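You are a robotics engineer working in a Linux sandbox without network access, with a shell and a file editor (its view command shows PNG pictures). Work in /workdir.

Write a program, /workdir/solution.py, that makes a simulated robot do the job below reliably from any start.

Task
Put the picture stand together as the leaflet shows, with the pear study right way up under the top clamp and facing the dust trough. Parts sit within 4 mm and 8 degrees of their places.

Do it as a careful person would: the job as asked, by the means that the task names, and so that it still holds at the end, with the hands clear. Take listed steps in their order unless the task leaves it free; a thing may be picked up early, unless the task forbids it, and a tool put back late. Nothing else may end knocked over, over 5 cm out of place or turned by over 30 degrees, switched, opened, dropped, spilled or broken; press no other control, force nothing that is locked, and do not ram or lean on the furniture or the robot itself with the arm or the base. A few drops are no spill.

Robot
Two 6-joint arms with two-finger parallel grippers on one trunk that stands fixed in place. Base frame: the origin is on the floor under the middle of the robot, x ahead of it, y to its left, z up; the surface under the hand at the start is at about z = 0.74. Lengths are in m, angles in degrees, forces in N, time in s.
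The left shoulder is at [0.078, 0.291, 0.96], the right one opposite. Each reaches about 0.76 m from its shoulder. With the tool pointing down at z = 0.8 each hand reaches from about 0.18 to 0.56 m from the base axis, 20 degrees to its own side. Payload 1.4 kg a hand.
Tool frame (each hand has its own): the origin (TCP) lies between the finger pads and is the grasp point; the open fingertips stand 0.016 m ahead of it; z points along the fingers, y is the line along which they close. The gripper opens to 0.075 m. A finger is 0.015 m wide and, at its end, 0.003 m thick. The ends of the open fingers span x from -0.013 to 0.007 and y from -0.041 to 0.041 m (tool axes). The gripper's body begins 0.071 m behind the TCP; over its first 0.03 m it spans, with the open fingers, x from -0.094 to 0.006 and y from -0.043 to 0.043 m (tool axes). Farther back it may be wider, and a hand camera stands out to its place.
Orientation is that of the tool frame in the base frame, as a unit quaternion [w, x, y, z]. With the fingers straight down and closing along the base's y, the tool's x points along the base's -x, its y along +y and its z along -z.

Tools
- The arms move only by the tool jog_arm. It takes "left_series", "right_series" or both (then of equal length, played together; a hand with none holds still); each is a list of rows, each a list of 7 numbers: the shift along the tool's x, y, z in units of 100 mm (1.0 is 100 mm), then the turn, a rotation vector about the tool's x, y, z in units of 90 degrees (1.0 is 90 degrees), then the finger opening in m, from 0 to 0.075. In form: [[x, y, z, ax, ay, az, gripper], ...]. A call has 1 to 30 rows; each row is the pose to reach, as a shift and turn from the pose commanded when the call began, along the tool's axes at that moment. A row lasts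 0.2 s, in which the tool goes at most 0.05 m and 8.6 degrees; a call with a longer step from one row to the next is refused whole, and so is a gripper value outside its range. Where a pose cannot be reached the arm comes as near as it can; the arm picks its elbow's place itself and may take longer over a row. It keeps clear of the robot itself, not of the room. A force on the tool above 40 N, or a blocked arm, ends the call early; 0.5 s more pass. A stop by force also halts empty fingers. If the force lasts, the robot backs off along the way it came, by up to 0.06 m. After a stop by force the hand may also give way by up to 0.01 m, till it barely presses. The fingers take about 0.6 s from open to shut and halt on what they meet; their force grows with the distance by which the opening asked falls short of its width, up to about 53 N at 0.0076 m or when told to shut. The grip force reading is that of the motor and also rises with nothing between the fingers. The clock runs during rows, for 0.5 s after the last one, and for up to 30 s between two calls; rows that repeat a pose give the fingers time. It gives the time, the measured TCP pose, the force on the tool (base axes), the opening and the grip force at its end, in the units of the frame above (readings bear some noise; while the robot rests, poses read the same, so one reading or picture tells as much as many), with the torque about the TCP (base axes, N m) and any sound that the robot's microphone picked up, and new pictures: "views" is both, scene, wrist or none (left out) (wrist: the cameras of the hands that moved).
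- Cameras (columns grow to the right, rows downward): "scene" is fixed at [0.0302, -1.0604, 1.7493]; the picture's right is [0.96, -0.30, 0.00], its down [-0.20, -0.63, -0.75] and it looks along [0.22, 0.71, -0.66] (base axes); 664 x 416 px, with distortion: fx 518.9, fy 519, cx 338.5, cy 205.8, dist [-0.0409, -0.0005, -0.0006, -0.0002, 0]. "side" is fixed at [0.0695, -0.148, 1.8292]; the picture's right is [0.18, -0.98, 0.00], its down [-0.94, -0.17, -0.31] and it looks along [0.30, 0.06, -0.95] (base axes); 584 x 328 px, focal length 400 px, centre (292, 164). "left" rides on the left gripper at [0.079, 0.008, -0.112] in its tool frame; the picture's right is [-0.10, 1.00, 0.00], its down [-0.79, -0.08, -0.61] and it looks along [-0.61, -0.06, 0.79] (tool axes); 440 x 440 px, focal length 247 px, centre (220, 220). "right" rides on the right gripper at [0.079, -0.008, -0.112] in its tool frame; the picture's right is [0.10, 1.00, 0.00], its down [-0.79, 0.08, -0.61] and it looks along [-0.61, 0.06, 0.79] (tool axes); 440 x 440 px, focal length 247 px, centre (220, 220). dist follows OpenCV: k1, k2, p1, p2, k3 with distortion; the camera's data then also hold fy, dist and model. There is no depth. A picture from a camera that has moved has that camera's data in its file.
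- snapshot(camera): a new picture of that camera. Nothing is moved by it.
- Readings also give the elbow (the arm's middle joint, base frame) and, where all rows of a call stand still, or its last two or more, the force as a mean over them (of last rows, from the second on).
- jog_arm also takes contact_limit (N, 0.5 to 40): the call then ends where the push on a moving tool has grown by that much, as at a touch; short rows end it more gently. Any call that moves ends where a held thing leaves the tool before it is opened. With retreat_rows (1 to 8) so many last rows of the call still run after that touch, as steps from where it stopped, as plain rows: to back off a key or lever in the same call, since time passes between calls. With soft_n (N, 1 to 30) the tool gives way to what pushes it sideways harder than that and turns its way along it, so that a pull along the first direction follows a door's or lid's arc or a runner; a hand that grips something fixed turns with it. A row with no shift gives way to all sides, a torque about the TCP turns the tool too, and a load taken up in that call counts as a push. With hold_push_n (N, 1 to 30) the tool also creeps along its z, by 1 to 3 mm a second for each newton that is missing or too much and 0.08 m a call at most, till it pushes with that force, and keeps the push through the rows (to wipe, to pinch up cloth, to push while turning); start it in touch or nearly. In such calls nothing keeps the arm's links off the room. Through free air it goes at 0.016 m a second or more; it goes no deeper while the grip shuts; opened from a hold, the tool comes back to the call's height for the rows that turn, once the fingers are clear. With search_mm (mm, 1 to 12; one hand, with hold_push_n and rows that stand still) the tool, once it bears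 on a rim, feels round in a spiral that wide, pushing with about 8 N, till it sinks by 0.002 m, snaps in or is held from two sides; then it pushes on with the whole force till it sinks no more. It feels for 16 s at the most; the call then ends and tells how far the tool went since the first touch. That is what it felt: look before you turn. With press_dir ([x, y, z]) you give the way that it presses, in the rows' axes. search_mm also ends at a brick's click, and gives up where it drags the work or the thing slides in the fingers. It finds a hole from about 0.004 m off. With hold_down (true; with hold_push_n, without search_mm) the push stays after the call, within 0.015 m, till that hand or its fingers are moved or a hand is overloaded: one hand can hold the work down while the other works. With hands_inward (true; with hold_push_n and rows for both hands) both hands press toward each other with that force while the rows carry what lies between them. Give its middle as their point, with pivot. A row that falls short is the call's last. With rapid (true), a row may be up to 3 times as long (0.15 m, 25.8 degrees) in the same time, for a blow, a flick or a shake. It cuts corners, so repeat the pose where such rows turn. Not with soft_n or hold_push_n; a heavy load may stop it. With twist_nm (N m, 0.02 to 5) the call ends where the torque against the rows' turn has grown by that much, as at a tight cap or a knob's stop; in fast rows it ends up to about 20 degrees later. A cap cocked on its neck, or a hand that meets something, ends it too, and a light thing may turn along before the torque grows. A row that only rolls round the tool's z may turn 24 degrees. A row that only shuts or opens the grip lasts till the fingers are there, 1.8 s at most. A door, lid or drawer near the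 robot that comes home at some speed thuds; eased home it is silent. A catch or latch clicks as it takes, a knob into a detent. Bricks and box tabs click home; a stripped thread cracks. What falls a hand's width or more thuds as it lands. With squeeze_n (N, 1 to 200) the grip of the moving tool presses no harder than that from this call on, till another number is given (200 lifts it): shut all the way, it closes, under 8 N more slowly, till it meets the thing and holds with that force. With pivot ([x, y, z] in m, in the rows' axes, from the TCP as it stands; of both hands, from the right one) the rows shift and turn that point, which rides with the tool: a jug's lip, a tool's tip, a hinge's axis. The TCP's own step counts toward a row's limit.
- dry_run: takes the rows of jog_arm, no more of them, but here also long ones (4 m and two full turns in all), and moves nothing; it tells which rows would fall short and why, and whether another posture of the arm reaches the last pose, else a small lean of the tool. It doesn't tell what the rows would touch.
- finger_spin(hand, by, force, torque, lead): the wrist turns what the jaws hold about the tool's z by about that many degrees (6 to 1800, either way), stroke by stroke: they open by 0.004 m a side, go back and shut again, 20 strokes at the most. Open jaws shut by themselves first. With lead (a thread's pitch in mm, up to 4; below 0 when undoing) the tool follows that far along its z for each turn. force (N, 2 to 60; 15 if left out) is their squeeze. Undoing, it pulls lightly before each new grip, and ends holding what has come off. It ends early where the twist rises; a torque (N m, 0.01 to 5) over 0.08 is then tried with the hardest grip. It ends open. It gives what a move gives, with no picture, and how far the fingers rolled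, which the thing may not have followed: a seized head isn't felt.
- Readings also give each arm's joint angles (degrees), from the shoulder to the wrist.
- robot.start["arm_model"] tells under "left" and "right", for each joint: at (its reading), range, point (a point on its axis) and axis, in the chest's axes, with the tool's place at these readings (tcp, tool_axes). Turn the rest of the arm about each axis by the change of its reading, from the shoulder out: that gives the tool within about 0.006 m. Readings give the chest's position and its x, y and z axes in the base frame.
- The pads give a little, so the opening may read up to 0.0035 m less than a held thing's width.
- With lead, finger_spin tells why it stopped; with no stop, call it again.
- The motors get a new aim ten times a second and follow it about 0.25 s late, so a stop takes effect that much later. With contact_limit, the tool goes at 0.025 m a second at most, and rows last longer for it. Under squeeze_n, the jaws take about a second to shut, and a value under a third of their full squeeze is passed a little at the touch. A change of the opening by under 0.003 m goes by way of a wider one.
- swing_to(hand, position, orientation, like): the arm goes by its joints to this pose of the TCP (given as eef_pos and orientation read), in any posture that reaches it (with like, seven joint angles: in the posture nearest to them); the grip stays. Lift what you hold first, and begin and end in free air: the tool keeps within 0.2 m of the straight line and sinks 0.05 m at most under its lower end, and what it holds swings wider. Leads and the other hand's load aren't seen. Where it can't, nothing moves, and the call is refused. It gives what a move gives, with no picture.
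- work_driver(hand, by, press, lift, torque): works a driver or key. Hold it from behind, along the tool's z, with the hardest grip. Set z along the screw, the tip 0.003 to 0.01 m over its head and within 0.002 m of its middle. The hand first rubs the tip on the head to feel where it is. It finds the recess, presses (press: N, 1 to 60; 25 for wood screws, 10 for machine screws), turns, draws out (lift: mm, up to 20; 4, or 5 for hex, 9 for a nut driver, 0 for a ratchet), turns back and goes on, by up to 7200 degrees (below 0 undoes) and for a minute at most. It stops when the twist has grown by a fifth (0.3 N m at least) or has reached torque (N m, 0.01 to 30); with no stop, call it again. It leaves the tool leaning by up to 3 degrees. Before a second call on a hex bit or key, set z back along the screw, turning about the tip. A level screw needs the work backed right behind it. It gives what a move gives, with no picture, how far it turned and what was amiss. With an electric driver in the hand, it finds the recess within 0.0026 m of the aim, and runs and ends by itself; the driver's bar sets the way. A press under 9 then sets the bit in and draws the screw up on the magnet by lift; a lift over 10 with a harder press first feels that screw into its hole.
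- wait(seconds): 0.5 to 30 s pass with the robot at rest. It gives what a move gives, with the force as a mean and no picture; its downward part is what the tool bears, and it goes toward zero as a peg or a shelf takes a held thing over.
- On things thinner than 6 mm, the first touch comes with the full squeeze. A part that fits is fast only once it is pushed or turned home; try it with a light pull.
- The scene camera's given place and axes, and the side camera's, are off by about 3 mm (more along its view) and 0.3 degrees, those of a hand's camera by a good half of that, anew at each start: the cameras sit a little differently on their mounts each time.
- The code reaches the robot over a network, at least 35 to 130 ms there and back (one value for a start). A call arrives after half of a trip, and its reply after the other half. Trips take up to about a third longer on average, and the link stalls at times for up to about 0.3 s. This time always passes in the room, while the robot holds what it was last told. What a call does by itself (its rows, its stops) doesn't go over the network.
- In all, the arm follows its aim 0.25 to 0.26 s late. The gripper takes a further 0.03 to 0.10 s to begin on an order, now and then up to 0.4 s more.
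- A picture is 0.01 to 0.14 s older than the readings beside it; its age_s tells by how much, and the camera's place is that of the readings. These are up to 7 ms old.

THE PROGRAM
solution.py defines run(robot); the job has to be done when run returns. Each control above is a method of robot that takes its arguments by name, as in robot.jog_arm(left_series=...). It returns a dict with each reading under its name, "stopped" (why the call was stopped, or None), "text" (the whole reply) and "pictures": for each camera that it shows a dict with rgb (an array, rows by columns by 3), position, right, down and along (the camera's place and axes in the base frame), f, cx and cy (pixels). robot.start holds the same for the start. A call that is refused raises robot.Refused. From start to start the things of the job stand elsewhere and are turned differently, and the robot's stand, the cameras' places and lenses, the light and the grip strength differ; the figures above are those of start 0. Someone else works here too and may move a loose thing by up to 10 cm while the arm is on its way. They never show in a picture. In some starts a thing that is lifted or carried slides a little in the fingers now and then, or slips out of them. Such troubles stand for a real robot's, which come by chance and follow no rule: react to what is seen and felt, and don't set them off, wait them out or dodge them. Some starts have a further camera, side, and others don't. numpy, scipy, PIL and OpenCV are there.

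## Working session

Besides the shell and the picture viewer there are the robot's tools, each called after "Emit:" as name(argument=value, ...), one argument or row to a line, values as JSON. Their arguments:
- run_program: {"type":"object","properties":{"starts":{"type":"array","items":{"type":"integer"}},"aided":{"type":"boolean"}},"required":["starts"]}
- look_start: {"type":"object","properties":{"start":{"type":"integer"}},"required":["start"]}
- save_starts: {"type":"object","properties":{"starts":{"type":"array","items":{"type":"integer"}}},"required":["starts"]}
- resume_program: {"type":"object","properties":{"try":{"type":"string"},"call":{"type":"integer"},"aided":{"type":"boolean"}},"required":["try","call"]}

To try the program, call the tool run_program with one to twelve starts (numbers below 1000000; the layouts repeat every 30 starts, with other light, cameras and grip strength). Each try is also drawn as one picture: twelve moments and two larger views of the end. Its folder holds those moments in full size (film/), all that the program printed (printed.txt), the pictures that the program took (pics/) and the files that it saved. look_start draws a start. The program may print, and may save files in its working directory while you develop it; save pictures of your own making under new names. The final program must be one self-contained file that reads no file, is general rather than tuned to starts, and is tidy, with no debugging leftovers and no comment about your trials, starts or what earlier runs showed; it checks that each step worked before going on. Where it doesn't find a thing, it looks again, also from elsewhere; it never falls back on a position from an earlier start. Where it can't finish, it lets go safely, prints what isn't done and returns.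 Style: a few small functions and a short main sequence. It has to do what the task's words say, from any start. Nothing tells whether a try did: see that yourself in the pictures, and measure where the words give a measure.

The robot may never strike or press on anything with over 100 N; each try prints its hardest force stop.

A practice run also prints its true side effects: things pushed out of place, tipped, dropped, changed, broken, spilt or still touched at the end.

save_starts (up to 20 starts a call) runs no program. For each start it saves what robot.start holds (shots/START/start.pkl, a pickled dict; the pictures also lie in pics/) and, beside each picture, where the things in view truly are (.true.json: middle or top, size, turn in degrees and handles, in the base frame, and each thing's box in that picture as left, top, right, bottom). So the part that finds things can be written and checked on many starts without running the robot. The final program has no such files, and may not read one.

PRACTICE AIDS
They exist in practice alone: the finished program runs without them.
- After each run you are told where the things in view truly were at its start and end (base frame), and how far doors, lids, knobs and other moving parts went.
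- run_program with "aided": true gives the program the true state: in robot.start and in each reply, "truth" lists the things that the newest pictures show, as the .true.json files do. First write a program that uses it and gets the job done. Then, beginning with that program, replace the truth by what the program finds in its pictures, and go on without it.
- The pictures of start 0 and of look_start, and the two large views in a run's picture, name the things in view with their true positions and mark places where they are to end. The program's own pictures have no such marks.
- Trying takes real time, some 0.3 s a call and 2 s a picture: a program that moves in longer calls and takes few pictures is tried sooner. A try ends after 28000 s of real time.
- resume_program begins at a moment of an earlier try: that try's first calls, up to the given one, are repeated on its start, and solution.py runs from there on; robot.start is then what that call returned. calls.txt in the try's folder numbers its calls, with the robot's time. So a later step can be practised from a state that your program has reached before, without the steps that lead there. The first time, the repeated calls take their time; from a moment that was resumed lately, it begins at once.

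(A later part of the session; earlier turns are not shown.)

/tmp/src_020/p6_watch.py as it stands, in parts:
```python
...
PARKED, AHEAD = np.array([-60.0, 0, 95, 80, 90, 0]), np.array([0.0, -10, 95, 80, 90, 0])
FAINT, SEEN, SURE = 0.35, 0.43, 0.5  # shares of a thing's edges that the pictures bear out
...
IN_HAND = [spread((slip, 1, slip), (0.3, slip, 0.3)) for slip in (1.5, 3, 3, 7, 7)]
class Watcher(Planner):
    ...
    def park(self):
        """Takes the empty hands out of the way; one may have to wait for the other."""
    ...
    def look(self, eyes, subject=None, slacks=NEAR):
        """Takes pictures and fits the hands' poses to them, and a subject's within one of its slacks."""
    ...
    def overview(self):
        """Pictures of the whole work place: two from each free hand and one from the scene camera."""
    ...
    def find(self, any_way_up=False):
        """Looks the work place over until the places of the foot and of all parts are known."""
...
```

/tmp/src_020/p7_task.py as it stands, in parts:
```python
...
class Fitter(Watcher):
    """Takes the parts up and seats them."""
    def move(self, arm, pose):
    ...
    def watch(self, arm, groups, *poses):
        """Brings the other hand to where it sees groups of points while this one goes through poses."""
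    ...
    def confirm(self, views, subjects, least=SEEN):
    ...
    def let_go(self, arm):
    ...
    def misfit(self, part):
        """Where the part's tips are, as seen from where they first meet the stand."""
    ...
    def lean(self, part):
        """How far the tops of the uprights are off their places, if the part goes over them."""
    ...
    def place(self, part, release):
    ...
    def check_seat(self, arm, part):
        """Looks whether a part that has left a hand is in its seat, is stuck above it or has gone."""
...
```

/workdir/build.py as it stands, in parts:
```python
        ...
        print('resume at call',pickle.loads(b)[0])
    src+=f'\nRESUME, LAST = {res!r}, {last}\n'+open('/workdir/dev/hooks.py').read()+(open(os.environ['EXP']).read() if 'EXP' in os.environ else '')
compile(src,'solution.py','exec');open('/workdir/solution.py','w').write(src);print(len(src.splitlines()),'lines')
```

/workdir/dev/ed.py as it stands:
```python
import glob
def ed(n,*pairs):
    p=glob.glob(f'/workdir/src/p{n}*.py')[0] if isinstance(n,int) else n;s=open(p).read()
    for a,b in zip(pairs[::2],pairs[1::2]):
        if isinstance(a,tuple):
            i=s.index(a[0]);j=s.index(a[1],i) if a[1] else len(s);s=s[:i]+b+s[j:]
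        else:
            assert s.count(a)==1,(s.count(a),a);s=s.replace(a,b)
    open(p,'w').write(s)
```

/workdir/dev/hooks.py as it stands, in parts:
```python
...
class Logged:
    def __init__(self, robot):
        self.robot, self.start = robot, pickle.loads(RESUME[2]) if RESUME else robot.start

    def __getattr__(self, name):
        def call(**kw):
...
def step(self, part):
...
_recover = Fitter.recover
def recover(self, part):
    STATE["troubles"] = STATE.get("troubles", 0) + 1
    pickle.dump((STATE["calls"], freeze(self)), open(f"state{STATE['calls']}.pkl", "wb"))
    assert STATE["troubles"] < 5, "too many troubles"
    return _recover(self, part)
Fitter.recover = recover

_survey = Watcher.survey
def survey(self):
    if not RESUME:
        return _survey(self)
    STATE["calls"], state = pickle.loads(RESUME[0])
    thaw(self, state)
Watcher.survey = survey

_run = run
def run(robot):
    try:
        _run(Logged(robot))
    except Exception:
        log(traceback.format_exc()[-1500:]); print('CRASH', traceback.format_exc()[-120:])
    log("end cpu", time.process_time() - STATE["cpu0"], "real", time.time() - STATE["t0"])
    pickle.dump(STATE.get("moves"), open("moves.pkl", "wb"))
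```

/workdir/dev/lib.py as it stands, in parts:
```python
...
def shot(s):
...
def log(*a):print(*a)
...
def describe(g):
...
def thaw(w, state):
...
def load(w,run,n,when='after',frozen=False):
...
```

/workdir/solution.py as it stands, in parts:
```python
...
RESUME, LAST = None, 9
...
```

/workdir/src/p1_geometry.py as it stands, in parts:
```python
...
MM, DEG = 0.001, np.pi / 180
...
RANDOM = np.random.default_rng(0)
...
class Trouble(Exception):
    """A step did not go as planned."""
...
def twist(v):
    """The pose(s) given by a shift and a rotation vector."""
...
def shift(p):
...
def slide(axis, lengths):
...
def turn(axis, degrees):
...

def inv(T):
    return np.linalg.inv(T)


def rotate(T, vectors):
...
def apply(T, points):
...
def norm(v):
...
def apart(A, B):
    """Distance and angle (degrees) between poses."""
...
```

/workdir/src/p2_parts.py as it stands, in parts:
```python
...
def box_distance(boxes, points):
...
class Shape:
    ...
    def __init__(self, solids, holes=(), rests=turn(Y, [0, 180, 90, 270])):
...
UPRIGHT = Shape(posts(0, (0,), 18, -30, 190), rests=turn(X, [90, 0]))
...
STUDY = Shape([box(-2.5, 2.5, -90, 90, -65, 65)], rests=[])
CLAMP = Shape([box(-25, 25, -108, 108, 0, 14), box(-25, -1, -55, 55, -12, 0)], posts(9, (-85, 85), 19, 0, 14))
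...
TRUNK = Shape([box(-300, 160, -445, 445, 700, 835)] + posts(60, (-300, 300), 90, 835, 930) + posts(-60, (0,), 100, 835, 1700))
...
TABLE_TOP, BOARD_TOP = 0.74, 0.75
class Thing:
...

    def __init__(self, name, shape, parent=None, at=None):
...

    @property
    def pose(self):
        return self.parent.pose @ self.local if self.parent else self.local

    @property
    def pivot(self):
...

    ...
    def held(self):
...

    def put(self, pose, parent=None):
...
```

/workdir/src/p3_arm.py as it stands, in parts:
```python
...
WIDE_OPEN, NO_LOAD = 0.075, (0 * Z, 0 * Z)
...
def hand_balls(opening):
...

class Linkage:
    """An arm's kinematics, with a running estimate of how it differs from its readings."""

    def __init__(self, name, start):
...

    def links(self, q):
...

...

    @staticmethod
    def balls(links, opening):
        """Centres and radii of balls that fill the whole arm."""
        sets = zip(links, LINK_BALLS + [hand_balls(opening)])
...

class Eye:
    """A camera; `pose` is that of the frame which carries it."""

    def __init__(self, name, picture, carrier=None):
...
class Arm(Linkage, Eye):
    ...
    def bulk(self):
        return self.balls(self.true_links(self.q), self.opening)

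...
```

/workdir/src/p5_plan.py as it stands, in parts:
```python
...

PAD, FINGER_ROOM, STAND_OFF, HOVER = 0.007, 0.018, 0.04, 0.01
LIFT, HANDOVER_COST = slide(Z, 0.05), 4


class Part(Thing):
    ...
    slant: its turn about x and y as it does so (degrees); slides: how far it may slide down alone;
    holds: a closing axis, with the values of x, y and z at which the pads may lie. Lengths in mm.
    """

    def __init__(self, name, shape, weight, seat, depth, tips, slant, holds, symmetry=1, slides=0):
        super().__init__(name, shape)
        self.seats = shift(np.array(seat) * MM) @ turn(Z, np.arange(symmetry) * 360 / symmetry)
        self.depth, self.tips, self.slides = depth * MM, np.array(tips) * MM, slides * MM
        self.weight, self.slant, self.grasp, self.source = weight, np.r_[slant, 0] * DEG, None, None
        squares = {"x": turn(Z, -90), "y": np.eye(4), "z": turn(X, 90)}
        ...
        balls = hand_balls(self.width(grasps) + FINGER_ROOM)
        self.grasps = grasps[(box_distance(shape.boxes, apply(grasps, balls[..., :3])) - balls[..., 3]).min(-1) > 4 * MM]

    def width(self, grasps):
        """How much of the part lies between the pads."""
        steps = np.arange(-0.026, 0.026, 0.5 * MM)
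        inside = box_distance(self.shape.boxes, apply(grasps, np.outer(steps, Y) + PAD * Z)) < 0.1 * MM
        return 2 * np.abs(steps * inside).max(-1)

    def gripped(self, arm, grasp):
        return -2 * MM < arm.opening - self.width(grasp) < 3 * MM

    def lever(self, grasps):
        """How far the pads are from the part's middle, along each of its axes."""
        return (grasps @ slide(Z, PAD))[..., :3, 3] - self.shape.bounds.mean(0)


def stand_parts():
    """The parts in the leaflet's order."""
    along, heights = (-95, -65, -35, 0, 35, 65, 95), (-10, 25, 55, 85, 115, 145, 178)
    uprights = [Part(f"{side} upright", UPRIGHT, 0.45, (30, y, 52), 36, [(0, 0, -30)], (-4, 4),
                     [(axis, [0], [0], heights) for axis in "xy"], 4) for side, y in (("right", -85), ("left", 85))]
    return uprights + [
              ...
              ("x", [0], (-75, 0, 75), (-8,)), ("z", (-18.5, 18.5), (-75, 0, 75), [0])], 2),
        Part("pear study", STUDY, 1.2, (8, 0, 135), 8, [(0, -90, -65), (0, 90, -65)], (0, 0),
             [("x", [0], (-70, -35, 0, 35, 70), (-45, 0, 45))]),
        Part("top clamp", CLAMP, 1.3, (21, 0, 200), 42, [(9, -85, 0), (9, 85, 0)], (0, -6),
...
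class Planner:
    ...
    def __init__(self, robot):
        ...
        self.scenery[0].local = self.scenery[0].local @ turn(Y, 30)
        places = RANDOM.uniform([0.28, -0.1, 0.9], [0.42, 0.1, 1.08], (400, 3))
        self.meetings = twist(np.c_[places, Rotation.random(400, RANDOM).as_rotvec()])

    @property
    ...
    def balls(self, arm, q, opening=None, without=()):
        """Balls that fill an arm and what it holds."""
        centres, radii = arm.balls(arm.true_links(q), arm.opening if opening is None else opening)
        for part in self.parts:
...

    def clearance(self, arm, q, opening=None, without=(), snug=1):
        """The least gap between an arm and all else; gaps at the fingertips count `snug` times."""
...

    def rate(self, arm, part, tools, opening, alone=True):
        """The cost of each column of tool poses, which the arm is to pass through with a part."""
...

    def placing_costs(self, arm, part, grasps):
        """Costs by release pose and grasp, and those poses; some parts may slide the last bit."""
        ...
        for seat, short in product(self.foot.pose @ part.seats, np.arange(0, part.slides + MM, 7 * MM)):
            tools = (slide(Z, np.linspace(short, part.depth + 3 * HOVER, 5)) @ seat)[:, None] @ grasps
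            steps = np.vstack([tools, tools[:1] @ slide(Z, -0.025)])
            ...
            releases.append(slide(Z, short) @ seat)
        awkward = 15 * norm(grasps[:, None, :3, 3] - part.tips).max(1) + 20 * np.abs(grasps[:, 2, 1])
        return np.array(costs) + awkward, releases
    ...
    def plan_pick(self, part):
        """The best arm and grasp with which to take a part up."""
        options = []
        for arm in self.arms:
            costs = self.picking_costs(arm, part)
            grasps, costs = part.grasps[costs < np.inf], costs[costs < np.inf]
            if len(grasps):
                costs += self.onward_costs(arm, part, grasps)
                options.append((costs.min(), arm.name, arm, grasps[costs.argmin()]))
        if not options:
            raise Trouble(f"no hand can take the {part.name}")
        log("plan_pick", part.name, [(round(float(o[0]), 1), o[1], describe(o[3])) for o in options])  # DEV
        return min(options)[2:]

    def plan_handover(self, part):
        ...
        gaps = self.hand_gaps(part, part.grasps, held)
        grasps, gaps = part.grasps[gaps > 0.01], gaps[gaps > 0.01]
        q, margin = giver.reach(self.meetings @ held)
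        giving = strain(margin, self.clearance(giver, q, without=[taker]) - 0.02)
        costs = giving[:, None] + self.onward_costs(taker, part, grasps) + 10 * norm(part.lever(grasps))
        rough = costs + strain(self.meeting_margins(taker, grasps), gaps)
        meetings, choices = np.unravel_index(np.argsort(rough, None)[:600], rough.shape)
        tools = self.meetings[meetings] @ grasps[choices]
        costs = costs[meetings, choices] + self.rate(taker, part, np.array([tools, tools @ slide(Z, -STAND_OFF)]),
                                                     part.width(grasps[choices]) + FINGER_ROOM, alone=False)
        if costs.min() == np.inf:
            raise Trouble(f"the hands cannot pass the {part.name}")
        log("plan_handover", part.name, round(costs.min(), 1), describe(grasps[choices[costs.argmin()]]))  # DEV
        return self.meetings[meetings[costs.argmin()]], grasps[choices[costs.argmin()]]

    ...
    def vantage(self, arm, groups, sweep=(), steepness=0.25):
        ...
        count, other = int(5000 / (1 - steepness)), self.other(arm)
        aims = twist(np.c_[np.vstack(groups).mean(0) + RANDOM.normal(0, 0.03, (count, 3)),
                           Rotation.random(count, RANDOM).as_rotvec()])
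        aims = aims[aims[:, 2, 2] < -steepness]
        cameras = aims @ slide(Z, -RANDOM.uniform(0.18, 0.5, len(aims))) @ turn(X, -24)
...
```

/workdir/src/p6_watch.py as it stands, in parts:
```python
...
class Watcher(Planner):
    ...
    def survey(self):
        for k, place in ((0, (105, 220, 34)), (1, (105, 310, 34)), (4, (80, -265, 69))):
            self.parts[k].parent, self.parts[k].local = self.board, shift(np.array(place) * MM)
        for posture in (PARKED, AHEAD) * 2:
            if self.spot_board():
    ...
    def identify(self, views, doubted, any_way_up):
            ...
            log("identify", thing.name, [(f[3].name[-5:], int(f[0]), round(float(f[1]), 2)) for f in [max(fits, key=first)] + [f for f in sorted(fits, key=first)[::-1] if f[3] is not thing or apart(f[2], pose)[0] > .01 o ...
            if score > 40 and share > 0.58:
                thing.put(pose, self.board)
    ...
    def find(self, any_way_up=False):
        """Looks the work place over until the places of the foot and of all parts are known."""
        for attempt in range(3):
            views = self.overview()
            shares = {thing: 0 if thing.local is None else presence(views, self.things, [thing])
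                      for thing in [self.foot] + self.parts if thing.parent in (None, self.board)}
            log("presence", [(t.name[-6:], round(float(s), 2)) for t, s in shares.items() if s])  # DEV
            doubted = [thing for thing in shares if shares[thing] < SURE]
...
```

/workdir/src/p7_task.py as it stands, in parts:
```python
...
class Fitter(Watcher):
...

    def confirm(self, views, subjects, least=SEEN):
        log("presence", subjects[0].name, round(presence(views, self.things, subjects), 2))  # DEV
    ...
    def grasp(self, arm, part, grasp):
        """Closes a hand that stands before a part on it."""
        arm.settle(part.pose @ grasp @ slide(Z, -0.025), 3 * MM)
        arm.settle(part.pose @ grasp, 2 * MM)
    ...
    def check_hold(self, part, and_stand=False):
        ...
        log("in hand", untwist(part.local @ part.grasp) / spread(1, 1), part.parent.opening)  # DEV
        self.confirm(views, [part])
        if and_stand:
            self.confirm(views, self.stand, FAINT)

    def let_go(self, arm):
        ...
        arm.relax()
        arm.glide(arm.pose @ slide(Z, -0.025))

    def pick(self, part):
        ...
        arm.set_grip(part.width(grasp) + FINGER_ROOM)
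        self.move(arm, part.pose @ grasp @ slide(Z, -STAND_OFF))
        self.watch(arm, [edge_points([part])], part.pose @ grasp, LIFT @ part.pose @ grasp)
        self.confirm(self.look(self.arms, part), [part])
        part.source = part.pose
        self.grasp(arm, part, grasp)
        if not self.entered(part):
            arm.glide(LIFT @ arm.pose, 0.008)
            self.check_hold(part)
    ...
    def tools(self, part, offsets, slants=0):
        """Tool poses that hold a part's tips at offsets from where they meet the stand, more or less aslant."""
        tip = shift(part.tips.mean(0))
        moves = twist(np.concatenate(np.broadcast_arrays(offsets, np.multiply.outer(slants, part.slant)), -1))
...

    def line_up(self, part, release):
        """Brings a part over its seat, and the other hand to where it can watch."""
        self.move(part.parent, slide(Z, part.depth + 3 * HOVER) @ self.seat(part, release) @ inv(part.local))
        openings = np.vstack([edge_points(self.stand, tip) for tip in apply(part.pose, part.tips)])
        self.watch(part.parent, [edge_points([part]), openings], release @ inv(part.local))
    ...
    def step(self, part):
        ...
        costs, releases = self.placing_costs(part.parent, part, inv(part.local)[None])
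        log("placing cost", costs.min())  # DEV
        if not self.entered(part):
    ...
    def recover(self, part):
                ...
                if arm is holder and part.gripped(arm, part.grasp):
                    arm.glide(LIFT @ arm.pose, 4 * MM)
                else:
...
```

```bash
cd /workdir && cat dev/t11.py; cat > dev/t32.py <<'E'
exec(open('/workdir/dev/lib.py').read())
print([(s,)+tuple((np.array(shot(s).truth['stand foot']['middle'][:2])/MM).round().astype(int).tolist()) for s in range(30) if os.path.exists(f'shots/{s}/pics/000_side.true.json')])
for run in ('020_start36','020_start43','020_start31'):
    w=Fitter(shot(int(run.split('start')[1])%30))
    n=[int(l[1:].split()[0]) for l in open(f'runs/{run}/log.txt') if '= pear' in l][0]
    thaw(w,pickle.load(open(f'runs/{run}/state{n}.pkl','rb'))[1]);p=w.parts[4]
    print(run,p.pose[:3,3],w.arms[1].limits.tolist())
    for a in w.arms:
        print(a.name,a.errors[0],a.errors[4,:3]/MM)
        for tag,T in (('pick',[p.pose,LIFT@p.pose]),('place',[w.seat(p,p.pose),slide(Z,.038)@w.seat(p,p.pose)])):
            q,m=a.reach(np.array(T)[:,None]@p.grasps);m=m.min(0);g=w.clearance(a,q,.023,[p,w.other(a)],snug=3).min(0)
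            for k in np.argsort(-np.minimum(m,g/MM))[:3]:
                if m[k]>-15:print('  ',tag,describe(p.grasps[k]),round(m[k],1),round(g[k]/MM),q[0,k].round())
E
./py dev/t32.py
```

```text
exec(open('dev/lib.py').read())
def setup(s):
    r=shot(s);P=Planner(r);T=r.truth
    P.board.put(shift(np.r_[T['picture stand work board']['centre'][:2],.75]))
    u1,u2,le,tr,st,cl=P.parts
    u1.put(P.board.pose@shift(np.array([105,220,34])*MM));u2.put(P.board.pose@shift(np.array([105,310,34])*MM));st.put(P.board.pose@shift(np.array([80,-265,69])*MM))
    for p,n in((le,'grooved ledge'),(tr,'dust trough'),(cl,'top clamp')):p.put(shift(np.array(T[n]['centre']))@turn(Z,T[n]['yaw']+90))
    for a in P.arms:a.q=np.array([-60.,0,95,80,90,0]);a.pose=a.true_links(a.q)[3]
    return P
def go(P,a,T):
    q=a.reach(T)[0] if T.ndim==2 else T
    t=time.time()
    try:n=len(P.route(a,q))
    except Trouble as e:n=str(e)
    print('    route',a.name,n,round(time.time()-t,1));at(a,q)
def at(a,T):
    a.q=a.reach(T)[0] if T.ndim==2 else T;a.pose=a.true_links(a.q)[3]
if __name__=='__main__':
  for s in map(int,sys.argv[1:]):
    P=setup(s);print('=====',s,P.board.pose[:2,3])
    for p in P.parts:
      try:
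        t=time.time();a,g=P.plan_pick(p);print('    n',len(p.grasps),'t',round(time.time()-t,1))
        at(P.other(a),np.array([-60.,0,95,80,90,0]))
        a.opening=p.width(g)+FINGER_ROOM;go(P,a,p.pose@g@slide(Z,-STAND_OFF));at(a,p.pose@g);p.put(p.pose,a);at(a,slide(Z,.05)@a.pose)
        for k in range(3):
            c,rel=P.placing_costs(a,p,inv(p.local)[None])
            if c.min()<12:break
            t=time.time();M,g=P.plan_handover(p);print('    t',round(time.time()-t,1));go(P,a,M@inv(p.local));b=P.other(a);b.opening=p.width(g)+FINGER_ROOM;go(P,b,M@g@slide(Z,-STAND_OFF));at(b,M@g);p.put(p.pose,b);at(a,a.pose@slide(Z,-STAND_OFF));go(P,a,np.array([-60.,0,95,80,90,0]));a=b
        R_=rel[c.argmin()];seat=(P.foot.pose@p.seats)[0];print('    place',a.name,round(c.min(),1),'short',round(R_[2,3]-seat[2,3],3))
        H=R_.copy();H[2,3]=seat[2,3]+p.depth+.02;go(P,a,H@inv(p.local))
        tips=apply(p.pose,p.tips);t=time.time();b=P.other(a)
        q=P.vantage(b,[edge_points(th,x) for x in tips for th in([p],[y for y in P.things if y is not p])],[a.reach(R_@inv(p.local))[0]]);t=time.time()-t;go(P,b,q)
        print('    vantage',round(t,1),b.camera[:3,3]-tips.mean(0),'own',a.camera[:3,3]-tips.mean(0))
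        at(a,R_@inv(p.local)@slide(Z,-.025))
      except Trouble as e:print('   TROUBLE',e)
      p.put((P.foot.pose@p.seats)[0],P.foot);go(P,a,np.array([-60.,0,95,80,90,0]))Traceback (most recent call last):
  File "/workdir/dev/t32.py", line 2, in <module>
    print([(s,)+tuple((np.array(shot(s).truth['stand foot']['middle'][:2])/MM).round().astype(int).tolist()) for s in range(30) if os.path.exists(f'shots/{s}/pics/000_side.true.json')])
                                ~~~~~~~~~~~~~~~~~~~~~~~~~~~^^^^^^^^^^
KeyError: 'middle'
```

```bash
cd /workdir && sed -i "s/'middle'/'centre'/" dev/t32.py && ./py dev/t32.py
```

```text
[(0, 433, -150), (1, 483, -150), (2, 483, -200), (3, 483, -100), (4, 433, -200), (5, 433, -100), (6, 483, -150), (7, 483, -150), (8, 433, -100), (9, 433, -100), (10, 433, -250), (11, 433, -200), (12, 433, -100), (13, 483, -200), (14, 433, -150), (15, 483, -250), (16, 433, -50), (17, 483, -100), (18, 433, -150), (19, 433, -200), (20, 483, -200), (21, 433, -250), (22, 433, -150), (23, 483, -200), (24, 433, -200), (25, 483, -150), (26, 433, -100), (27, 483, -100), (28, 433, -50), (29, 433, -150)]
020_start36 [ 0.55 -0.41  0.82] [[-148.0, -88.0, 2.0, -88.0, 2.0, -118.0], [173.0, 118.0, 175.0, 88.0, 178.0, 118.0]]
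left [-0.54  0.47  0.5   0.7  -1.23 -2.45] [7.34 7.32 4.07]
   place pad[0, 35, 45] z[0.0, -1.0, 0.0] x[0.0, -0.0, -1.0] 17.3 -10 [ 31.  50.  92. -54.  31.   3.]
   place pad[0, 35, 45] z[0.0, -0.97, 0.26] x[0.0, -0.26, -0.97] -3.7 -10 [ 30.  63.  88. -92.  34.  27.]
   place pad[0, 70, 0] z[0.0, -0.97, -0.26] x[-0.0, 0.26, -0.97] 19.0 -10 [ 29.  46.  91. -19.  33. -23.]
right [-1.03 -0.27 -0.43 -3.81 -1.87  4.09] [-17.9    5.08  -0.44]
   pick pad[0, -35, 45] z[0.0, -0.71, -0.71] x[-0.0, 0.71, -0.71] 1.2 23 [ -6.  60.  46.  73. 137.  77.]
   pick pad[0, 0, 45] z[0.0, -0.5, -0.87] x[0.0, -0.87, 0.5] 0.5 10 [  2.  61.  48.  76. 122. -93.]
   pick pad[0, 0, 45] z[0.0, -0.87, -0.5] x[-0.0, 0.5, -0.87] -4.0 -1 [  3.  64.  44.  79. 152.  89.]
   place pad[0, 0, 45] z[-0.0, 0.5, -0.87] x[0.0, -0.87, -0.5] -0.3 19 [ 14.  43.  56.  78.  62. -79.]
   place pad[0, 35, 45] z[-0.0, 0.71, -0.71] x[0.0, -0.71, -0.71] 11.6 -2 [ 13.  41.  64.  67.  47. -78.]
   place pad[0, -35, 45] z[-0.0, 0.5, -0.87] x[0.0, -0.87, -0.5] -1.7 -3 [  9.  42.  58.  79.  61. -84.]
020_start43 [ 0.54 -0.46  0.82] [[-148.0, -88.0, 2.0, -88.0, 2.0, -118.0], [173.0, 118.0, 175.0, 88.0, 178.0, 118.0]]
left [ 0.32  0.09 -0.44  2.27  2.45  0.78] [ 4.61 -0.27 -2.46]
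   place pad[0, 35, 45] z[0.0, -1.0, 0.0] x[0.0, -0.0, -1.0] 17.3 -10 [ 34.  53.  85. -51.  31.  -1.]
   place pad[0, 35, 45] z[0.0, -0.97, 0.26] x[0.0, -0.26, -0.97] 2.8 -10 [ 33.  66.  81. -85.  34.  20.]
   place pad[0, 70, 0] z[0.0, -0.97, -0.26] x[-0.0, 0.26, -0.97] 18.5 -10 [ 32.  49.  85. -20.  33. -23.]
right [-0.01 -0.62  1.06 -3.33 -1.3   1.28] [-9.04 -2.24  1.86]
   pick pad[0, -35, 45] z[0.0, -0.71, -0.71] x[-0.0, 0.71, -0.71] 14.1 21 [-12.  56.  52.  62. 135.  72.]
   pick pad[0, 0, 45] z[0.0, -0.5, -0.87] x[0.0, -0.87, 0.5] 10.4 10 [ -4.  57.  55.  67. 121. -96.]
   pick pad[0, 0, 45] z[0.0, -0.71, -0.71] x[-0.0, 0.71, -0.71] 10.7 1 [ -8.  55.  53.  66. 136.  77.]
   place pad[0, 0, 45] z[-0.0, 0.5, -0.87] x[0.0, -0.87, -0.5] 1.4 19 [  8.  40.  62.  77.  62. -83.]
   place pad[0, 35, 45] z[-0.0, 0.71, -0.71] x[0.0, -0.71, -0.71] 9.0 -1 [  6.  39.  67.  70.  47. -82.]
   place pad[0, -35, 45] z[-0.0, 0.5, -0.87] x[0.0, -0.87, -0.5] -1.3 -3 [  3.  40.  62.  80.  61. -88.]
020_start31 [ 0.54 -0.41  0.82] [[-148.0, -88.0, 2.0, -88.0, 2.0, -118.0], [173.0, 118.0, 175.0, 88.0, 178.0, 118.0]]
left [-0.64 -0.37  0.61  0.6  -0.77 -1.15] [4.66 1.16 1.06]
   place pad[0, 35, 45] z[0.0, -1.0, 0.0] x[0.0, -0.0, -1.0] 15.9 -10 [ 30.  50.  92. -54.  30.   2.]
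   place pad[0, 35, 0] z[0.0, -1.0, 0.0] x[0.0, -0.0, -1.0] 16.0 -10 [ 30.  57.  92. -60.  30.   2.]
   place pad[0, 35, 45] z[0.0, -0.97, 0.26] x[0.0, -0.26, -0.97] -3.9 -10 [ 30.  64.  88. -92.  33.  27.]
right [ 0.83 -0.23 -0.21  1.19  1.83  2.98] [ 4.83  0.02 -1.9 ]
   pick pad[0, -35, 45] z[0.0, -0.71, -0.71] x[-0.0, 0.71, -0.71] 16.5 27 [ -7.  51.  60.  61. 132.  77.]
   pick pad[0, 0, 45] z[0.0, -0.5, -0.87] x[0.0, -0.87, 0.5] 13.0 10 [  0.  54.  61.  65. 118. -92.]
   pick pad[0, -35, 45] z[0.0, -0.5, -0.87] x[-0.0, 0.87, -0.5] 8.9 30 [-12.  53.  53.  66. 117.  73.]
   place pad[0, 0, 45] z[-0.0, 0.5, -0.87] x[0.0, -0.87, -0.5] 8.9 19 [ 13.  38.  65.  70.  59. -77.]
   place pad[0, -35, 45] z[-0.0, 0.26, -0.97] x[0.0, -0.97, -0.26] 1.2 14 [ 14.  40.  59.  76.  73. -78.]
   place pad[0, 0, 45] z[-0.0, 0.26, -0.97] x[0.0, -0.97, -0.26] -0.5 15 [ 18.  43.  54.  77.  74. -73.]
```

```bash
cd /workdir && cd dev && python3 - <<'E'
from ed import ed
ed(5,'''PAD, FINGER_ROOM, STAND_OFF, HOVER = 0.007, 0.018, 0.04, 0.01
LIFT, HANDOVER_COST = slide(Z, 0.05), 4
''','''PAD, FINGER_ROOM, HOVER, LIFT = 0.007, 0.018, 0.01, 0.05
STAND_OFF, CLEAR = slide(Z, [-0.04, -0.025])
HANDOVER_COST = 4
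''',
'np.r_[slant, 0] * DEG, None, None','np.r_[0 * Z, slant, 0] * DEG, None, None',
''' > 4 * MM]

    def width''',''' > 4 * MM]
        self.tried = np.zeros(len(self.grasps))

    def aslant(self, shares=1):
        tip = shift(self.tips.mean(0))
        return tip @ twist(np.multiply.outer(shares, self.slant)) @ inv(tip)

    def lifted(self):
        return slide(Z, LIFT) @ self.pose @ self.aslant()

    def choose(self, grasp):
        """Notes that a grasp is being tried, so that later plans prefer other ones."""
        distance, angle = apart(grasp, self.grasps)
        self.tried += 2 * np.exp(-(distance / 0.05) ** 2 - (angle / 40) ** 2)
        return grasp

    def width''',
('    def lever(self','\n\ndef stand_parts'),'''    def holding_costs(self):
        return self.tried + 10 * norm((self.grasps @ slide(Z, PAD))[:, :3, 3] - self.shape.bounds.mean(0))
''',
'(0, 90, -65)], (0, 0),','(0, 90, -65)], (0, -4),',
'(-70, -35, 0, 35, 70), (-45, 0, 45))]','(-70, -45, -20, 0, 20, 45, 70), (-45, 0, 35, 50))]',
('    def rate(self','    def placing_costs'),'''    def rate(self, arm, part, poses, grasps, rest, alone=True):
        """The cost, for each grasp, of taking or leaving a part at rest and of holding it in other poses."""
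        q, margin = arm.reach(np.array([rest @ grasps @ away for away in (STAND_OFF, np.eye(4))] + [pose @ grasps for pose in poses]))
        margin, gap = np.minimum(margin[0] + 2, margin[1:].min(0)), np.zeros(len(grasps))
        fit, without = margin > 2, [part] + [self.other(arm)] * alone
        if fit.any():
            openings = part.width(grasps[fit]) + FINGER_ROOM * (np.arange(len(q)) < 2)[:, None]
            gap[fit] = self.clearance(arm, q[:, fit], openings, without, snug=3).min(0)
        return strain(margin, gap)

''',
('            tools = (slide(Z, np.linspace(short','        awkward ='),'''            heights = np.linspace(short, part.depth + 3 * HOVER, 5)
            poses = slide(Z, heights) @ seat @ part.aslant(heights > part.depth)
            costs.append(self.rate(arm, part, poses, grasps, poses[0]) + 50 * short)
            releases.append(poses[0])
''',
'costs = self.picking_costs(arm, part)','costs = self.rate(arm, part, [part.pose, part.lifted()], part.grasps, part.pose) + part.holding_costs()',
'        return min(options)[2:]','        *_, arm, grasp = min(options)\n        return arm, part.choose(grasp)',
'grasps, gaps = part.grasps[gaps > 0.01], gaps[gaps > 0.01]','grasps, gaps, holding = (values[gaps > 0.01] for values in (part.grasps, gaps, part.holding_costs()))',
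' + 10 * norm(part.lever(grasps))',' + holding',
('        tools = self.meetings[meetings] @ grasps','        if costs.min() == np.inf'),'''        costs = costs[meetings, choices] + self.rate(taker, part, [], grasps[choices], self.meetings[meetings], alone=False)
''',
'return self.meetings[meetings[costs.argmin()]], grasps[choices[costs.argmin()]]','return self.meetings[meetings[costs.argmin()]], part.choose(grasps[choices[costs.argmin()]])')
E
cd ..; sed -n '/def plan_handover/,/def route/p' src/p5*; cat > dev/t33.py <<'E'
exec(open('/workdir/dev/lib.py').read())
for s in range(30):
    T=shot(s).truth;b=np.array(T['picture stand work board']['centre'][:2])
    print(s,(b/MM).astype(int),*[(*((T[n]['centre'][:2]-b)/MM).astype(int).tolist(),int(T[n]['yaw']+90)) for n in ('grooved ledge','top clamp','dust trough')])
E
./py dev/t33.py
```

```text
    def plan_handover(self, part):
        """Where a held part is to meet the other hand, and that hand's grasp."""
        giver, taker, held = part.parent, self.other(part.parent), inv(part.local)
        gaps = self.hand_gaps(part, part.grasps, held)
        grasps, gaps, holding = (values[gaps > 0.01] for values in (part.grasps, gaps, part.holding_costs()))
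        q, margin = giver.reach(self.meetings @ held)
        giving = strain(margin, self.clearance(giver, q, without=[taker]) - 0.02)
        costs = giving[:, None] + self.onward_costs(taker, part, grasps) + holding
        rough = costs + strain(self.meeting_margins(taker, grasps), gaps)
        meetings, choices = np.unravel_index(np.argsort(rough, None)[:600], rough.shape)
        costs = costs[meetings, choices] + self.rate(taker, part, [], grasps[choices], self.meetings[meetings], alone=False)
        if costs.min() == np.inf:
            raise Trouble(f"the hands cannot pass the {part.name}")
        log("plan_handover", part.name, round(costs.min(), 1), describe(grasps[choices[costs.argmin()]]))  # DEV
        return self.meetings[meetings[costs.argmin()]], part.choose(grasps[choices[costs.argmin()]])

    def route(self, arm, goal):
0 [ 412 -150] (-156, 328, 1) (0, 260, 0) (-106, -306, 36)
1 [ 463 -150] (-165, 161, 183) (9, 372, 268) (-127, -193, 193)
2 [ 463 -200] (-136, 230, 4) (0, 260, 0) (-34, -232, 168)
3 [ 463 -100] (-83, 326, -20) (32, 343, 185) (-77, -235, 240)
4 [ 412 -200] (-136, 219, 20) (0, 260, 0) (-136, -246, 173)
5 [ 412 -100] (-124, 260, 29) (38, 349, 170) (-112, -129, 1)
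6 [ 463 -150] (-138, 194, 188) (0, 260, 0) (-139, -206, 184)
7 [ 463 -150] (-100, 260, 0) (0, 260, 0) (-110, -268, 171)
8 [ 412 -100] (-173, 253, 3) (0, 260, 0) (-102, -314, -23)
9 [ 412 -100] (-150, 163, 7) (0, 260, 0) (-116, -247, 55)
10 [ 412 -250] (-117, 201, 5) (0, 260, 0) (-40, -317, -23)
11 [ 412 -200] (-90, 301, 172) (30, 302, 171) (-67, -245, 65)
12 [ 412 -100] (-64, 289, -1) (0, 260, 0) (-103, -258, -82)
13 [ 463 -200] (-115, 299, 193) (0, 260, 0) (-165, -210, -7)
14 [ 412 -150] (-99, 260, 0) (0, 260, 0) (-131, -118, -3)
15 [ 463 -250] (-100, 260, 0) (0, 260, 0) (-78, -233, 44)
16 [412 -50] (-154, 21, 8) (0, 260, 0) (-106, -280, 164)
17 [ 463 -100] (-129, 218, 21) (0, 260, 0) (-62, -341, 237)
18 [ 412 -150] (-133, 174, 186) (0, 260, 0) (-99, -190, 2)
19 [ 412 -200] (-128, 299, 177) (0, 260, 0) (-95, -336, 60)
20 [ 463 -200] (-81, 371, 173) (0, 260, 0) (-111, -178, 3)
21 [ 412 -250] (-167, 148, 180) (0, 260, 0) (-120, -325, -25)
22 [ 412 -150] (-161, 212, 173) (0, 260, 0) (-142, -312, 188)
23 [ 463 -200] (-105, 349, 202) (63, 386, -4) (-102, -161, 89)
24 [ 412 -200] (-127, 336, 188) (0, 260, 0) (-32, -268, 0)
25 [ 463 -150] (-144, 278, 184) (-21, 273, 0) (-95, -316, -47)
26 [ 412 -100] (-145, 277, 162) (0, 260, 0) (-44, -324, 159)
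27 [ 463 -100] (-110, 297, 5) (0, 260, 0) (-140, -299, 203)
28 [412 -50] (-105, 274, -10) (35, 340, 183) (-96, -276, 214)
29 [ 412 -150] (-99, 260, 0) (0, 260, 0) (-58, -347, 77)
```

```bash
cd /workdir && cd dev && python3 - <<'E'
from ed import ed
ed(5,('    def clearance(self','    def rate('),'''    def clearance(self, arm, q, opening=None, without=(), beside=None, snug=1):
        """The least gap between an arm and all else; gaps at the fingertips count `snug` times."""
        (centres, radii), other = self.balls(arm, q, opening, without), self.other(arm)
        beside = other.q if beside is None else beside
        distances = [thing.distance(centres) for thing in self.scenery + self.things if thing not in without and not thing.held]
        return np.min([((np.min(distances, 0) - radii) * np.where(radii < 4 * MM, snug, 1)).min(-1),
                       ball_gap(centres, radii, *self.balls(other, beside, None, without)),
                       2 * leeway(arm.links(q), other.links(beside))], 0)

''',
'rest, alone=True):','rest, beside=PARKED):',
'''        fit, without = margin > 2, [part] + [self.other(arm)] * alone
        if fit.any():''','''        if (fit := margin > 2).any():''',
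'openings, without, snug=3)','openings, [part], beside, snug=3)',
'self.clearance(giver, q, without=[taker])','self.clearance(giver, q, beside=PARKED)',
('        meetings, choices = np.unravel','    def route('),'''        options = []
        for k in np.argsort(rough.min(1))[:40]:
            some = np.argsort(rough[k])[:20]
            rated = costs[k, some] + self.rate(taker, part, [], grasps[some], self.meetings[k], q[k])
            options.append((rated.min(), self.meetings[k], grasps[some[rated.argmin()]]))
        cost, meeting, grasp = min(options, key=first)
        if cost == np.inf:
            raise Trouble(f"the hands cannot pass the {part.name}")
        log("plan_handover", part.name, round(cost, 1), describe(grasp))  # DEV
        return meeting, part.choose(grasp)

''',
'arm.balls(arm.true_links(q),','arm_balls(arm.true_links(q),',
'options.append((costs.min(), arm.name, arm,','options.append((costs.min(), arm,',
'o[1], describe(o[3])','o[1].name, describe(o[2])',
'*_, arm, grasp = min(options)','_, arm, grasp = min(options, key=first)')
ed(3,('\n    @staticmethod\n    def balls(','\n\nclass Eye'),'',
'\n\nclass Linkage:','''

def arm_balls(links, opening):
    """Centres and radii of balls that fill a whole arm."""
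    centres = [apply(link, balls[..., :3]) for link, balls in zip(links, LINK_BALLS + [hand_balls(opening)])]
    return np.concatenate(centres, -2), np.vstack(LINK_BALLS + [hand_balls(0)])[:, 3]


def leeway(links, other_links):
    """The room that is left before the robot, going by its readings, refuses to come nearer to itself."""
    (centres, radii), others = arm_balls(links, 0.05), arm_balls(other_links, 0)[0]
    margins, big = np.r_[np.full(7, 0.028), 0.005, 0.005, np.full(len(radii) - 9, -0.008)], radii > 0.02
    return np.minimum((box_distance(TRUNK.boxes, centres) - radii - np.maximum(margins, 0.018)).min(-1),
                      ball_gap(centres[..., big, :], (radii + margins)[big], others[big], (radii + margins)[big]))


class Linkage:''','self.balls(self.true_links','arm_balls(self.true_links')
ed(6,('            shares = {thing: 0 if','            log("presence", [(t'),'''            shares = {thing: 0 if thing.local is None else presence(views, self.things, [thing]) for thing in loose}
''',
'''are known."""
        for attempt''','''are known."""
        loose = [self.foot] + [part for part in self.parts if part.parent in (None, self.board) and not part.racked]
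        for attempt''',
'if score > 40 and share > 0.58:','if score > 50 and share > 0.58 and pose[0, 3] > SPOTS[0, 0, 0]:',
'''        for k, place in ((0, (105, 220, 34)), (1, (105, 310, 34)), (4, (80, -265, 69))):
            self.parts[k].parent, self.parts[k].local = self.board, shift(np.array(place) * MM)
''','')
ed(5,'symmetry=1, slides=0):\n        super().__init__(name, shape)','symmetry=1, slides=0, rack=()):\n        super().__init__(name, shape, *rack)',
'''    def aslant(self''','''    @property
    def racked(self):
        return self.shape in (UPRIGHT, STUDY) and self.source is None

    def aslant(self''',
'''may lie. Lengths in mm.''','''may lie;
    rack: what it stands in at first, and where. Lengths in mm.''',
'def stand_parts():','def stand_parts(board):','stand_parts()\n','stand_parts(self.board)\n',
'''for axis in "xy"], 4) for side, y in (("right", -85), ("left", 85))]''','''for axis in "xy"], 4, rack=(board, (105, rack, 34)))
                for side, y, rack in (("right", -85, 220), ("left", 85, 310))]''',
'(-45, 0, 35, 50))]),','(-45, 0, 35, 50))], rack=(board, (80, -265, 69))),')
ed(7,'part.pose @ grasp @ slide(Z, -0.025)','part.pose @ grasp @ CLEAR','arm.pose @ slide(Z, -0.025)','arm.pose @ CLEAR',
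'''        self.confirm(views, [part])
        if and_stand:
            self.confirm(views, self.stand, FAINT)
''','''        if part.shape is CLAMP:
            self.check_facing(views, part)
        self.confirm(views, [part])
        if and_stand:
            self.confirm(views, self.stand)

    def check_facing(self, views, part):
        """Lying, the clamp looks much the same from both sides; lifted, it shows where its lip is."""
        pose, about = part.pose, turn(Z, 180)
        kept, turned = (match(views, self.things, part, guess, IN_HAND[1])[0] for guess in (pose, pose @ about))
        log("facing", int(kept - turned))  # DEV
        if turned > kept + 15:
            part.grasp = about @ part.grasp
            raise Trouble(f"the {part.name} is the other way round")
        part.put(pose, part.parent)
''','least=SEEN','least=FAINT',
'''        self.move(arm, part.pose @ grasp @ slide(Z, -STAND_OFF))
        self.watch(arm, [edge_points([part])], part.pose @ grasp, LIFT @ part.pose @ grasp)
        self.confirm(self.look(self.arms, part), [part])
''','''        self.move(arm, part.pose @ grasp @ STAND_OFF)
        self.watch(arm, [edge_points([part])], part.pose @ grasp, part.lifted() @ grasp)
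        self.confirm(self.look(self.arms, part), [part], SEEN)
''','arm.glide(LIFT @ arm.pose, 0.008)','arm.glide(part.lifted() @ inv(part.local), 0.008)',
'grasp @ slide(Z, -STAND_OFF))\n        self.look([taker])','grasp @ STAND_OFF)\n        self.look([taker])',
('        tip = shift(part.tips.mean(0))','\n    def line_up'),'''        return shift(part.depth * Z + offsets) @ self.seat(part, part.pose) @ part.aslant(slants) @ inv(part.local)
''',
'self.seat(part, release) @ inv(part.local))\n        openings','self.seat(part, release) @ part.aslant() @ inv(part.local))\n        openings',
'arm.glide(LIFT @ arm.pose, 4 * MM)','arm.glide(slide(Z, LIFT / 2) @ arm.pose, 4 * MM)')
E
cd ..; sed -n '/def misfit/,/def enter(/p' src/p7*
```

```text
    def misfit(self, part):
        """Where the part's tips are, as seen from where they first meet the stand."""
        return apply(part.pose, part.tips) - apply(slide(Z, part.depth) @ self.seat(part, part.pose), part.tips)

    def entered(self, part):
        aside, sunk = norm(self.misfit(part)[:, :2]), -self.misfit(part)[:, 2]
        return aside.max() < 0.01 and sunk.mean() > min(0.45 * part.depth, 5 * MM) and sunk.min() > 0.4 * sunk.mean()

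    def lean(self, part):
        """How far the tops of the uprights are off their places, if the part goes over them."""
        tops = [(upright.pose - self.seat(upright, upright.pose)) @ np.r_[UPRIGHT.bounds[1] * Z, 1] for upright in self.parts[:2]]
        return np.mean(tops, 0)[:3] * (X + Y) * (part.shape in (LEDGE, CLAMP))

    def tools(self, part, offsets, slants=0):
        """Tool poses that hold a part's tips at offsets from where they meet the stand, more or less aslant."""
        return shift(part.depth * Z + offsets) @ self.seat(part, part.pose) @ part.aslant(slants) @ inv(part.local)

    def line_up(self, part, release):
        """Brings a part over its seat, and the other hand to where it can watch."""
        self.move(part.parent, slide(Z, part.depth + 3 * HOVER) @ self.seat(part, release) @ part.aslant() @ inv(part.local))
        openings = np.vstack([edge_points(self.stand, tip) for tip in apply(part.pose, part.tips)])
        self.watch(part.parent, [edge_points([part]), openings], release @ inv(part.local))
        self.check_hold(part, and_stand=True)

    def feel_in(self, part):
        """Sets a part down aslant beside its place, wags it across till it drops in, and rights it."""
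        arm, aside = part.parent, -3 * MM * np.array([1, bool(part.slant[0]), 0])
        arm.settle(self.tools(part, aside + HOVER * Z, 1), points=apply(part.local, part.tips))
        log("before look", self.misfit(part).ravel() / MM)  # DEV
        self.check_hold(part, and_stand=True)
        middle = self.lean(part)
        log("after look", self.misfit(part).ravel() / MM, "lean", middle / MM)  # DEV
        arm.settle(self.tools(part, middle + aside + 5 * MM * Z, 1), points=apply(part.local, part.tips))
        arm.glide(self.tools(part, middle + aside - MM * Z, 1), 2 * MM)
        log("touch", self.misfit(part).ravel() / MM)  # DEV
        t = np.linspace(0, 1, 25)[:, None]
        self.rub(part, middle + aside * (1 - 2 * t) + 3 * MM * Y * np.sin(6 * np.pi * t) - MM * Z, 1)
        log("swept", self.misfit(part).ravel() / MM)  # DEV
        t, sunk = t[::2], max(-self.misfit(part)[:, 2].mean(), MM)
        depths = np.minimum(sunk + t * min(2 * sunk, 0.01), part.depth)
        self.rub(part, middle - aside * (1 - t) + MM * Y * np.sin(4 * np.pi * t) - depths * Z, 1 - t[:, 0])
        log("righted", self.misfit(part).ravel() / MM)  # DEV

    def rub(self, part, offsets, slants=0, press=2):
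        """Moves a part's tips through offsets, pressing them down (N) and pushing them along."""
        push = press * (rotate(part.pose, 0.5 * unit(np.gradient(offsets, axis=0) * (X + Y))) - Z)
        path = part.parent.reach(self.tools(part, offsets, slants))[0]
        part.parent.follow(path, push, apply(part.local, part.tips).mean(0))

    def enter(self, part):
```

```bash
cd /workdir && cd dev && python3 - <<'E'
from ed import ed
ed(7,'''        return shift(part.depth * Z + offsets) @ self.seat(part, part.pose) @ part.aslant(slants) @ inv(part.local)
''','''        return self.seat(part, part.pose) @ shift(part.depth * Z + offsets) @ part.aslant(slants) @ inv(part.local)
''',
('    def entered(self','    def lean('),'''    def over_seat(self, part):
        return norm(self.misfit(part)[:, :2]).max() < 0.02

    def entered(self, part):
        aside, sunk = norm(self.misfit(part)[:, :2]), -self.misfit(part)[:, 2]
        return aside.max() < 0.01 and sunk.mean() > min(0.45 * part.depth, 5 * MM) and sunk.min() > 0.4 * sunk.mean()

''',
('    def recover(self',None),'''    def recover(self, part):
        """Gets the hands clear after a trouble and looks for everything anew; a held part stays held."""
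        holder = part.parent if part.held else None
        fallen = part.held and not part.gripped(holder, part.grasp)
        for arm in self.arms:
            with suppress(Trouble):
                if fallen or arm is not holder:
                    self.let_go(arm)
                elif self.over_seat(part):
                    arm.glide(slide(Z, 2 * HOVER) @ arm.pose, 4 * MM)
        if fallen and self.over_seat(part):
            part.put(self.seat(part, part.pose), self.foot)
            self.check_seat(holder, part)
        elif fallen:
            part.put(part.source, self.board)
        self.find(any_way_up=fallen)

    def fit(self, part):
        for _ in range(14):
            try:
                self.step(part)
            except Trouble as trouble:
                print(f"Looking again: {trouble}.")
                log("TROUBLE", trouble)  # DEV
                with suppress(Trouble):
                    self.recover(part)
            if self.seated(part):
                return
        raise Trouble(f"the {part.name} could not be seated")

    def set_down(self, part):
        """Lays a held part down, where there is room, as flat as the hand can."""
        arm = part.parent
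        poses = random_poses([0.3, -0.6, 0], [0.5, 0.6, 0], 20000)
        heights = rotate(poses, part.shape.corners)[..., 2]
        poses = (slide(Z, BOARD_TOP + 3 * MM - heights.min(1)) @ poses)[np.argsort(np.ptp(heights, axis=1))]
        q, margin = arm.reach(poses @ inv(part.local))
        for tool in poses[margin > 15][self.clearance(arm, q[margin > 15], WIDE_OPEN) > 2 * MM][:1] @ inv(part.local):
            self.move(arm, slide(Z, LIFT) @ tool)
            arm.glide(tool, 5 * MM)
            part.put(part.pose, self.board)
            self.let_go(arm)

    def finish(self):
        """Frees the hands, takes them away and tells what is not done."""
        for part in self.parts:
            if not self.seated(part):
                print(f"Not done: the {part.name} is not in its place.")
            if part.held:
                with suppress(Trouble):
                    self.set_down(part)
        with suppress(Trouble):
            self.park()


def run(robot):
    fitter = Fitter(robot)
    try:
        fitter.survey()
        for part in fitter.parts:
            fitter.fit(part)
    except (Trouble, robot.Refused) as trouble:
        print(f"Giving up: {trouble}.")
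    fitter.finish()
''')
ed(5,'''        places = RANDOM.uniform([0.28, -0.1, 0.9], [0.42, 0.1, 1.08], (400, 3))
        self.meetings = twist(np.c_[places, Rotation.random(400, RANDOM).as_rotvec()])
''','''        self.meetings = random_poses([0.28, -0.1, 0.9], [0.42, 0.1, 1.08], 500)
''','''        aims = twist(np.c_[np.vstack(groups).mean(0) + RANDOM.normal(0, 0.03, (count, 3)),
                           Rotation.random(count, RANDOM).as_rotvec()])
''','''        aims = shift(np.vstack(groups).mean(0)) @ random_poses(-0.05, 0.05, count)
''')
ed(1,'''def inv(T):''','''def random_poses(low, high, count):
    return twist(np.c_[RANDOM.uniform(low, high, (count, 3)), Rotation.random(count, RANDOM).as_rotvec()])


def inv(T):''')
ed('/workdir/dev/hooks.py','''if RESUME else robot.start
''','''if RESUME else robot.start
        self.Refused = robot.Refused
''','''    return _recover(self, part)
''','''    try:
        return _recover(self, part)
    except Trouble as e:
        log("TROUBLE in recover", e); raise
''','''    log("end cpu"''','''    log("end rss", __import__("resource").getrusage(0).ru_maxrss // 1000, "cpu"''')
E
cd ..; cat > dev/sim.py <<'E'
"""planning-only simulation: sim.py SEED starts..."""
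exec(open('/workdir/dev/lib.py').read())
ERR=[]
for run in sorted(glob.glob('/workdir/runs/0[12][089]_*')):
    f=sorted(glob.glob(run+'/state*.pkl'),key=lambda f:int(f.split('state')[1][:-4]))
    if len(f)>6:
        st=pickle.load(open(f[6],'rb'))[1];ERR+=[st[n][0]['errors'] for n in('left','right')]
out=[]
def log(*a):
    if a[0]=='plan_pick':out.append('P%.1f%s'%min((o[0],o[1][0]) for o in a[2]))
    elif a[0]=='plan_handover':out.append('H%.1f'%a[2])
    elif a[0]=='placing cost' and a[1]<99:out.append('C%.1f'%a[1])
    elif a[0]=='route':out.append('R%.2f'%a[2])
    elif a[0]=='TROUBLE':out.append('!!'+str(a[1]))
    if V:print(*a)
V=os.environ.get('V')
def follow(self,path,push=0,at=0):
    path=np.array(path);o=W.other(self)
    l=leeway(self.links(path),o.links(o.q)).min();m=np.minimum(path-self.limits[0],self.limits[1]-path).min()
    if l<-.002:out.append('lee%d'%(l/MM))
    if m<2:out.append('lim%.1f'%m)
    self.q=path[-1];self.pose=self.true_links(self.q)[3]
    if self.grip:self.opening=self.grip
Arm.follow=follow
def set_grip(self,g):
    self.grip=g;self.opening=g or float(CUR.width(inv(CUR.pose)@self.pose))
Arm.set_grip=set_grip
Fitter.look=Fitter.confirm=Fitter.check_facing=lambda *a,**k:[]
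Fitter.find=lambda s,**k:s.overview()
Fitter.check_seat=lambda s,a,p:s.watch(a,[edge_points([p])],a.pose)
_print=print
def print(*a,**k):
    if not str(a[0]).startswith('Looking'):_print(*a,**k)
def setup(s,seed):
    global W
    rng=np.random.default_rng([s,seed]);r=shot(s%30);W=Fitter(r);T=r.truth
    W.board.put(shift(np.r_[T['picture stand work board']['centre'][:2],.75]))
    for k,n in((2,'grooved ledge'),(3,'dust trough'),(5,'top clamp')):
        p=W.parts[k];p.put(dropped(p.shape,shift(np.array(T[n]['centre']))@turn(Z,T[n]['yaw']+90),W.things[:2]),W.board)
    for a in W.arms:
        a.errors=ERR[rng.integers(len(ERR))].copy();a.errors[[0,4]]*=rng.choice([-1,1],(2,6));a.q=PARKED;a.pose=a.true_links(a.q)[3]
if __name__=='__main__':
  for s in map(int,sys.argv[2:]):
    setup(s,int(sys.argv[1]));t=time.time();out.clear()
    for k,CUR in enumerate(W.parts):
        if str(k) in os.environ.get('P','012345'):
            out.append('|')
            try:W.fit(CUR)
            except Trouble as e:out.append('FAIL');W.finish()
        CUR.put(W.seat(CUR,CUR.pose),W.foot)
    print(s,'%ds'%(time.time()-t),' '.join(out)[:400],flush=True)
E
./py dev/sim.py 0 $(seq 0 2 29) > /tmp/a & ./py dev/sim.py 0 $(seq 1 2 29) > /tmp/b; wait; cat /tmp/a /tmp/b
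```

```text
Traceback (most recent call last):
Traceback (most recent call last):
  File "/workdir/dev/sim.py", line 2, in <module>
    exec(open('/workdir/dev/lib.py').read())
    ~~~~^^^^^^^^^^^^^^^^^^^^^^^^^^^^^^^^^^^^
  File "<string>", line 3, in <module>
  File "/workdir/src/p5_plan.py", line 85, in <module>
    class Planner:
  File "/workdir/src/p5_plan.py", line 134, in Planner
    def rate(self, arm, part, poses, grasps, rest, beside=PARKED):
                                                          ^^^^^^
NameError: name 'PARKED' is not defined
  File "/workdir/dev/sim.py", line 2, in <module>
    exec(open('/workdir/dev/lib.py').read())
    ~~~~^^^^^^^^^^^^^^^^^^^^^^^^^^^^^^^^^^^^
  File "<string>", line 3, in <module>
  File "/workdir/src/p5_plan.py", line 85, in <module>
    class Planner:
    ...<184 lines>...
            return q[merit.argmax()]
  File "/workdir/src/p5_plan.py", line 134, in Planner
    def rate(self, arm, part, poses, grasps, rest, beside=PARKED):
                                                          ^^^^^^
NameError: name 'PARKED' is not defined
```

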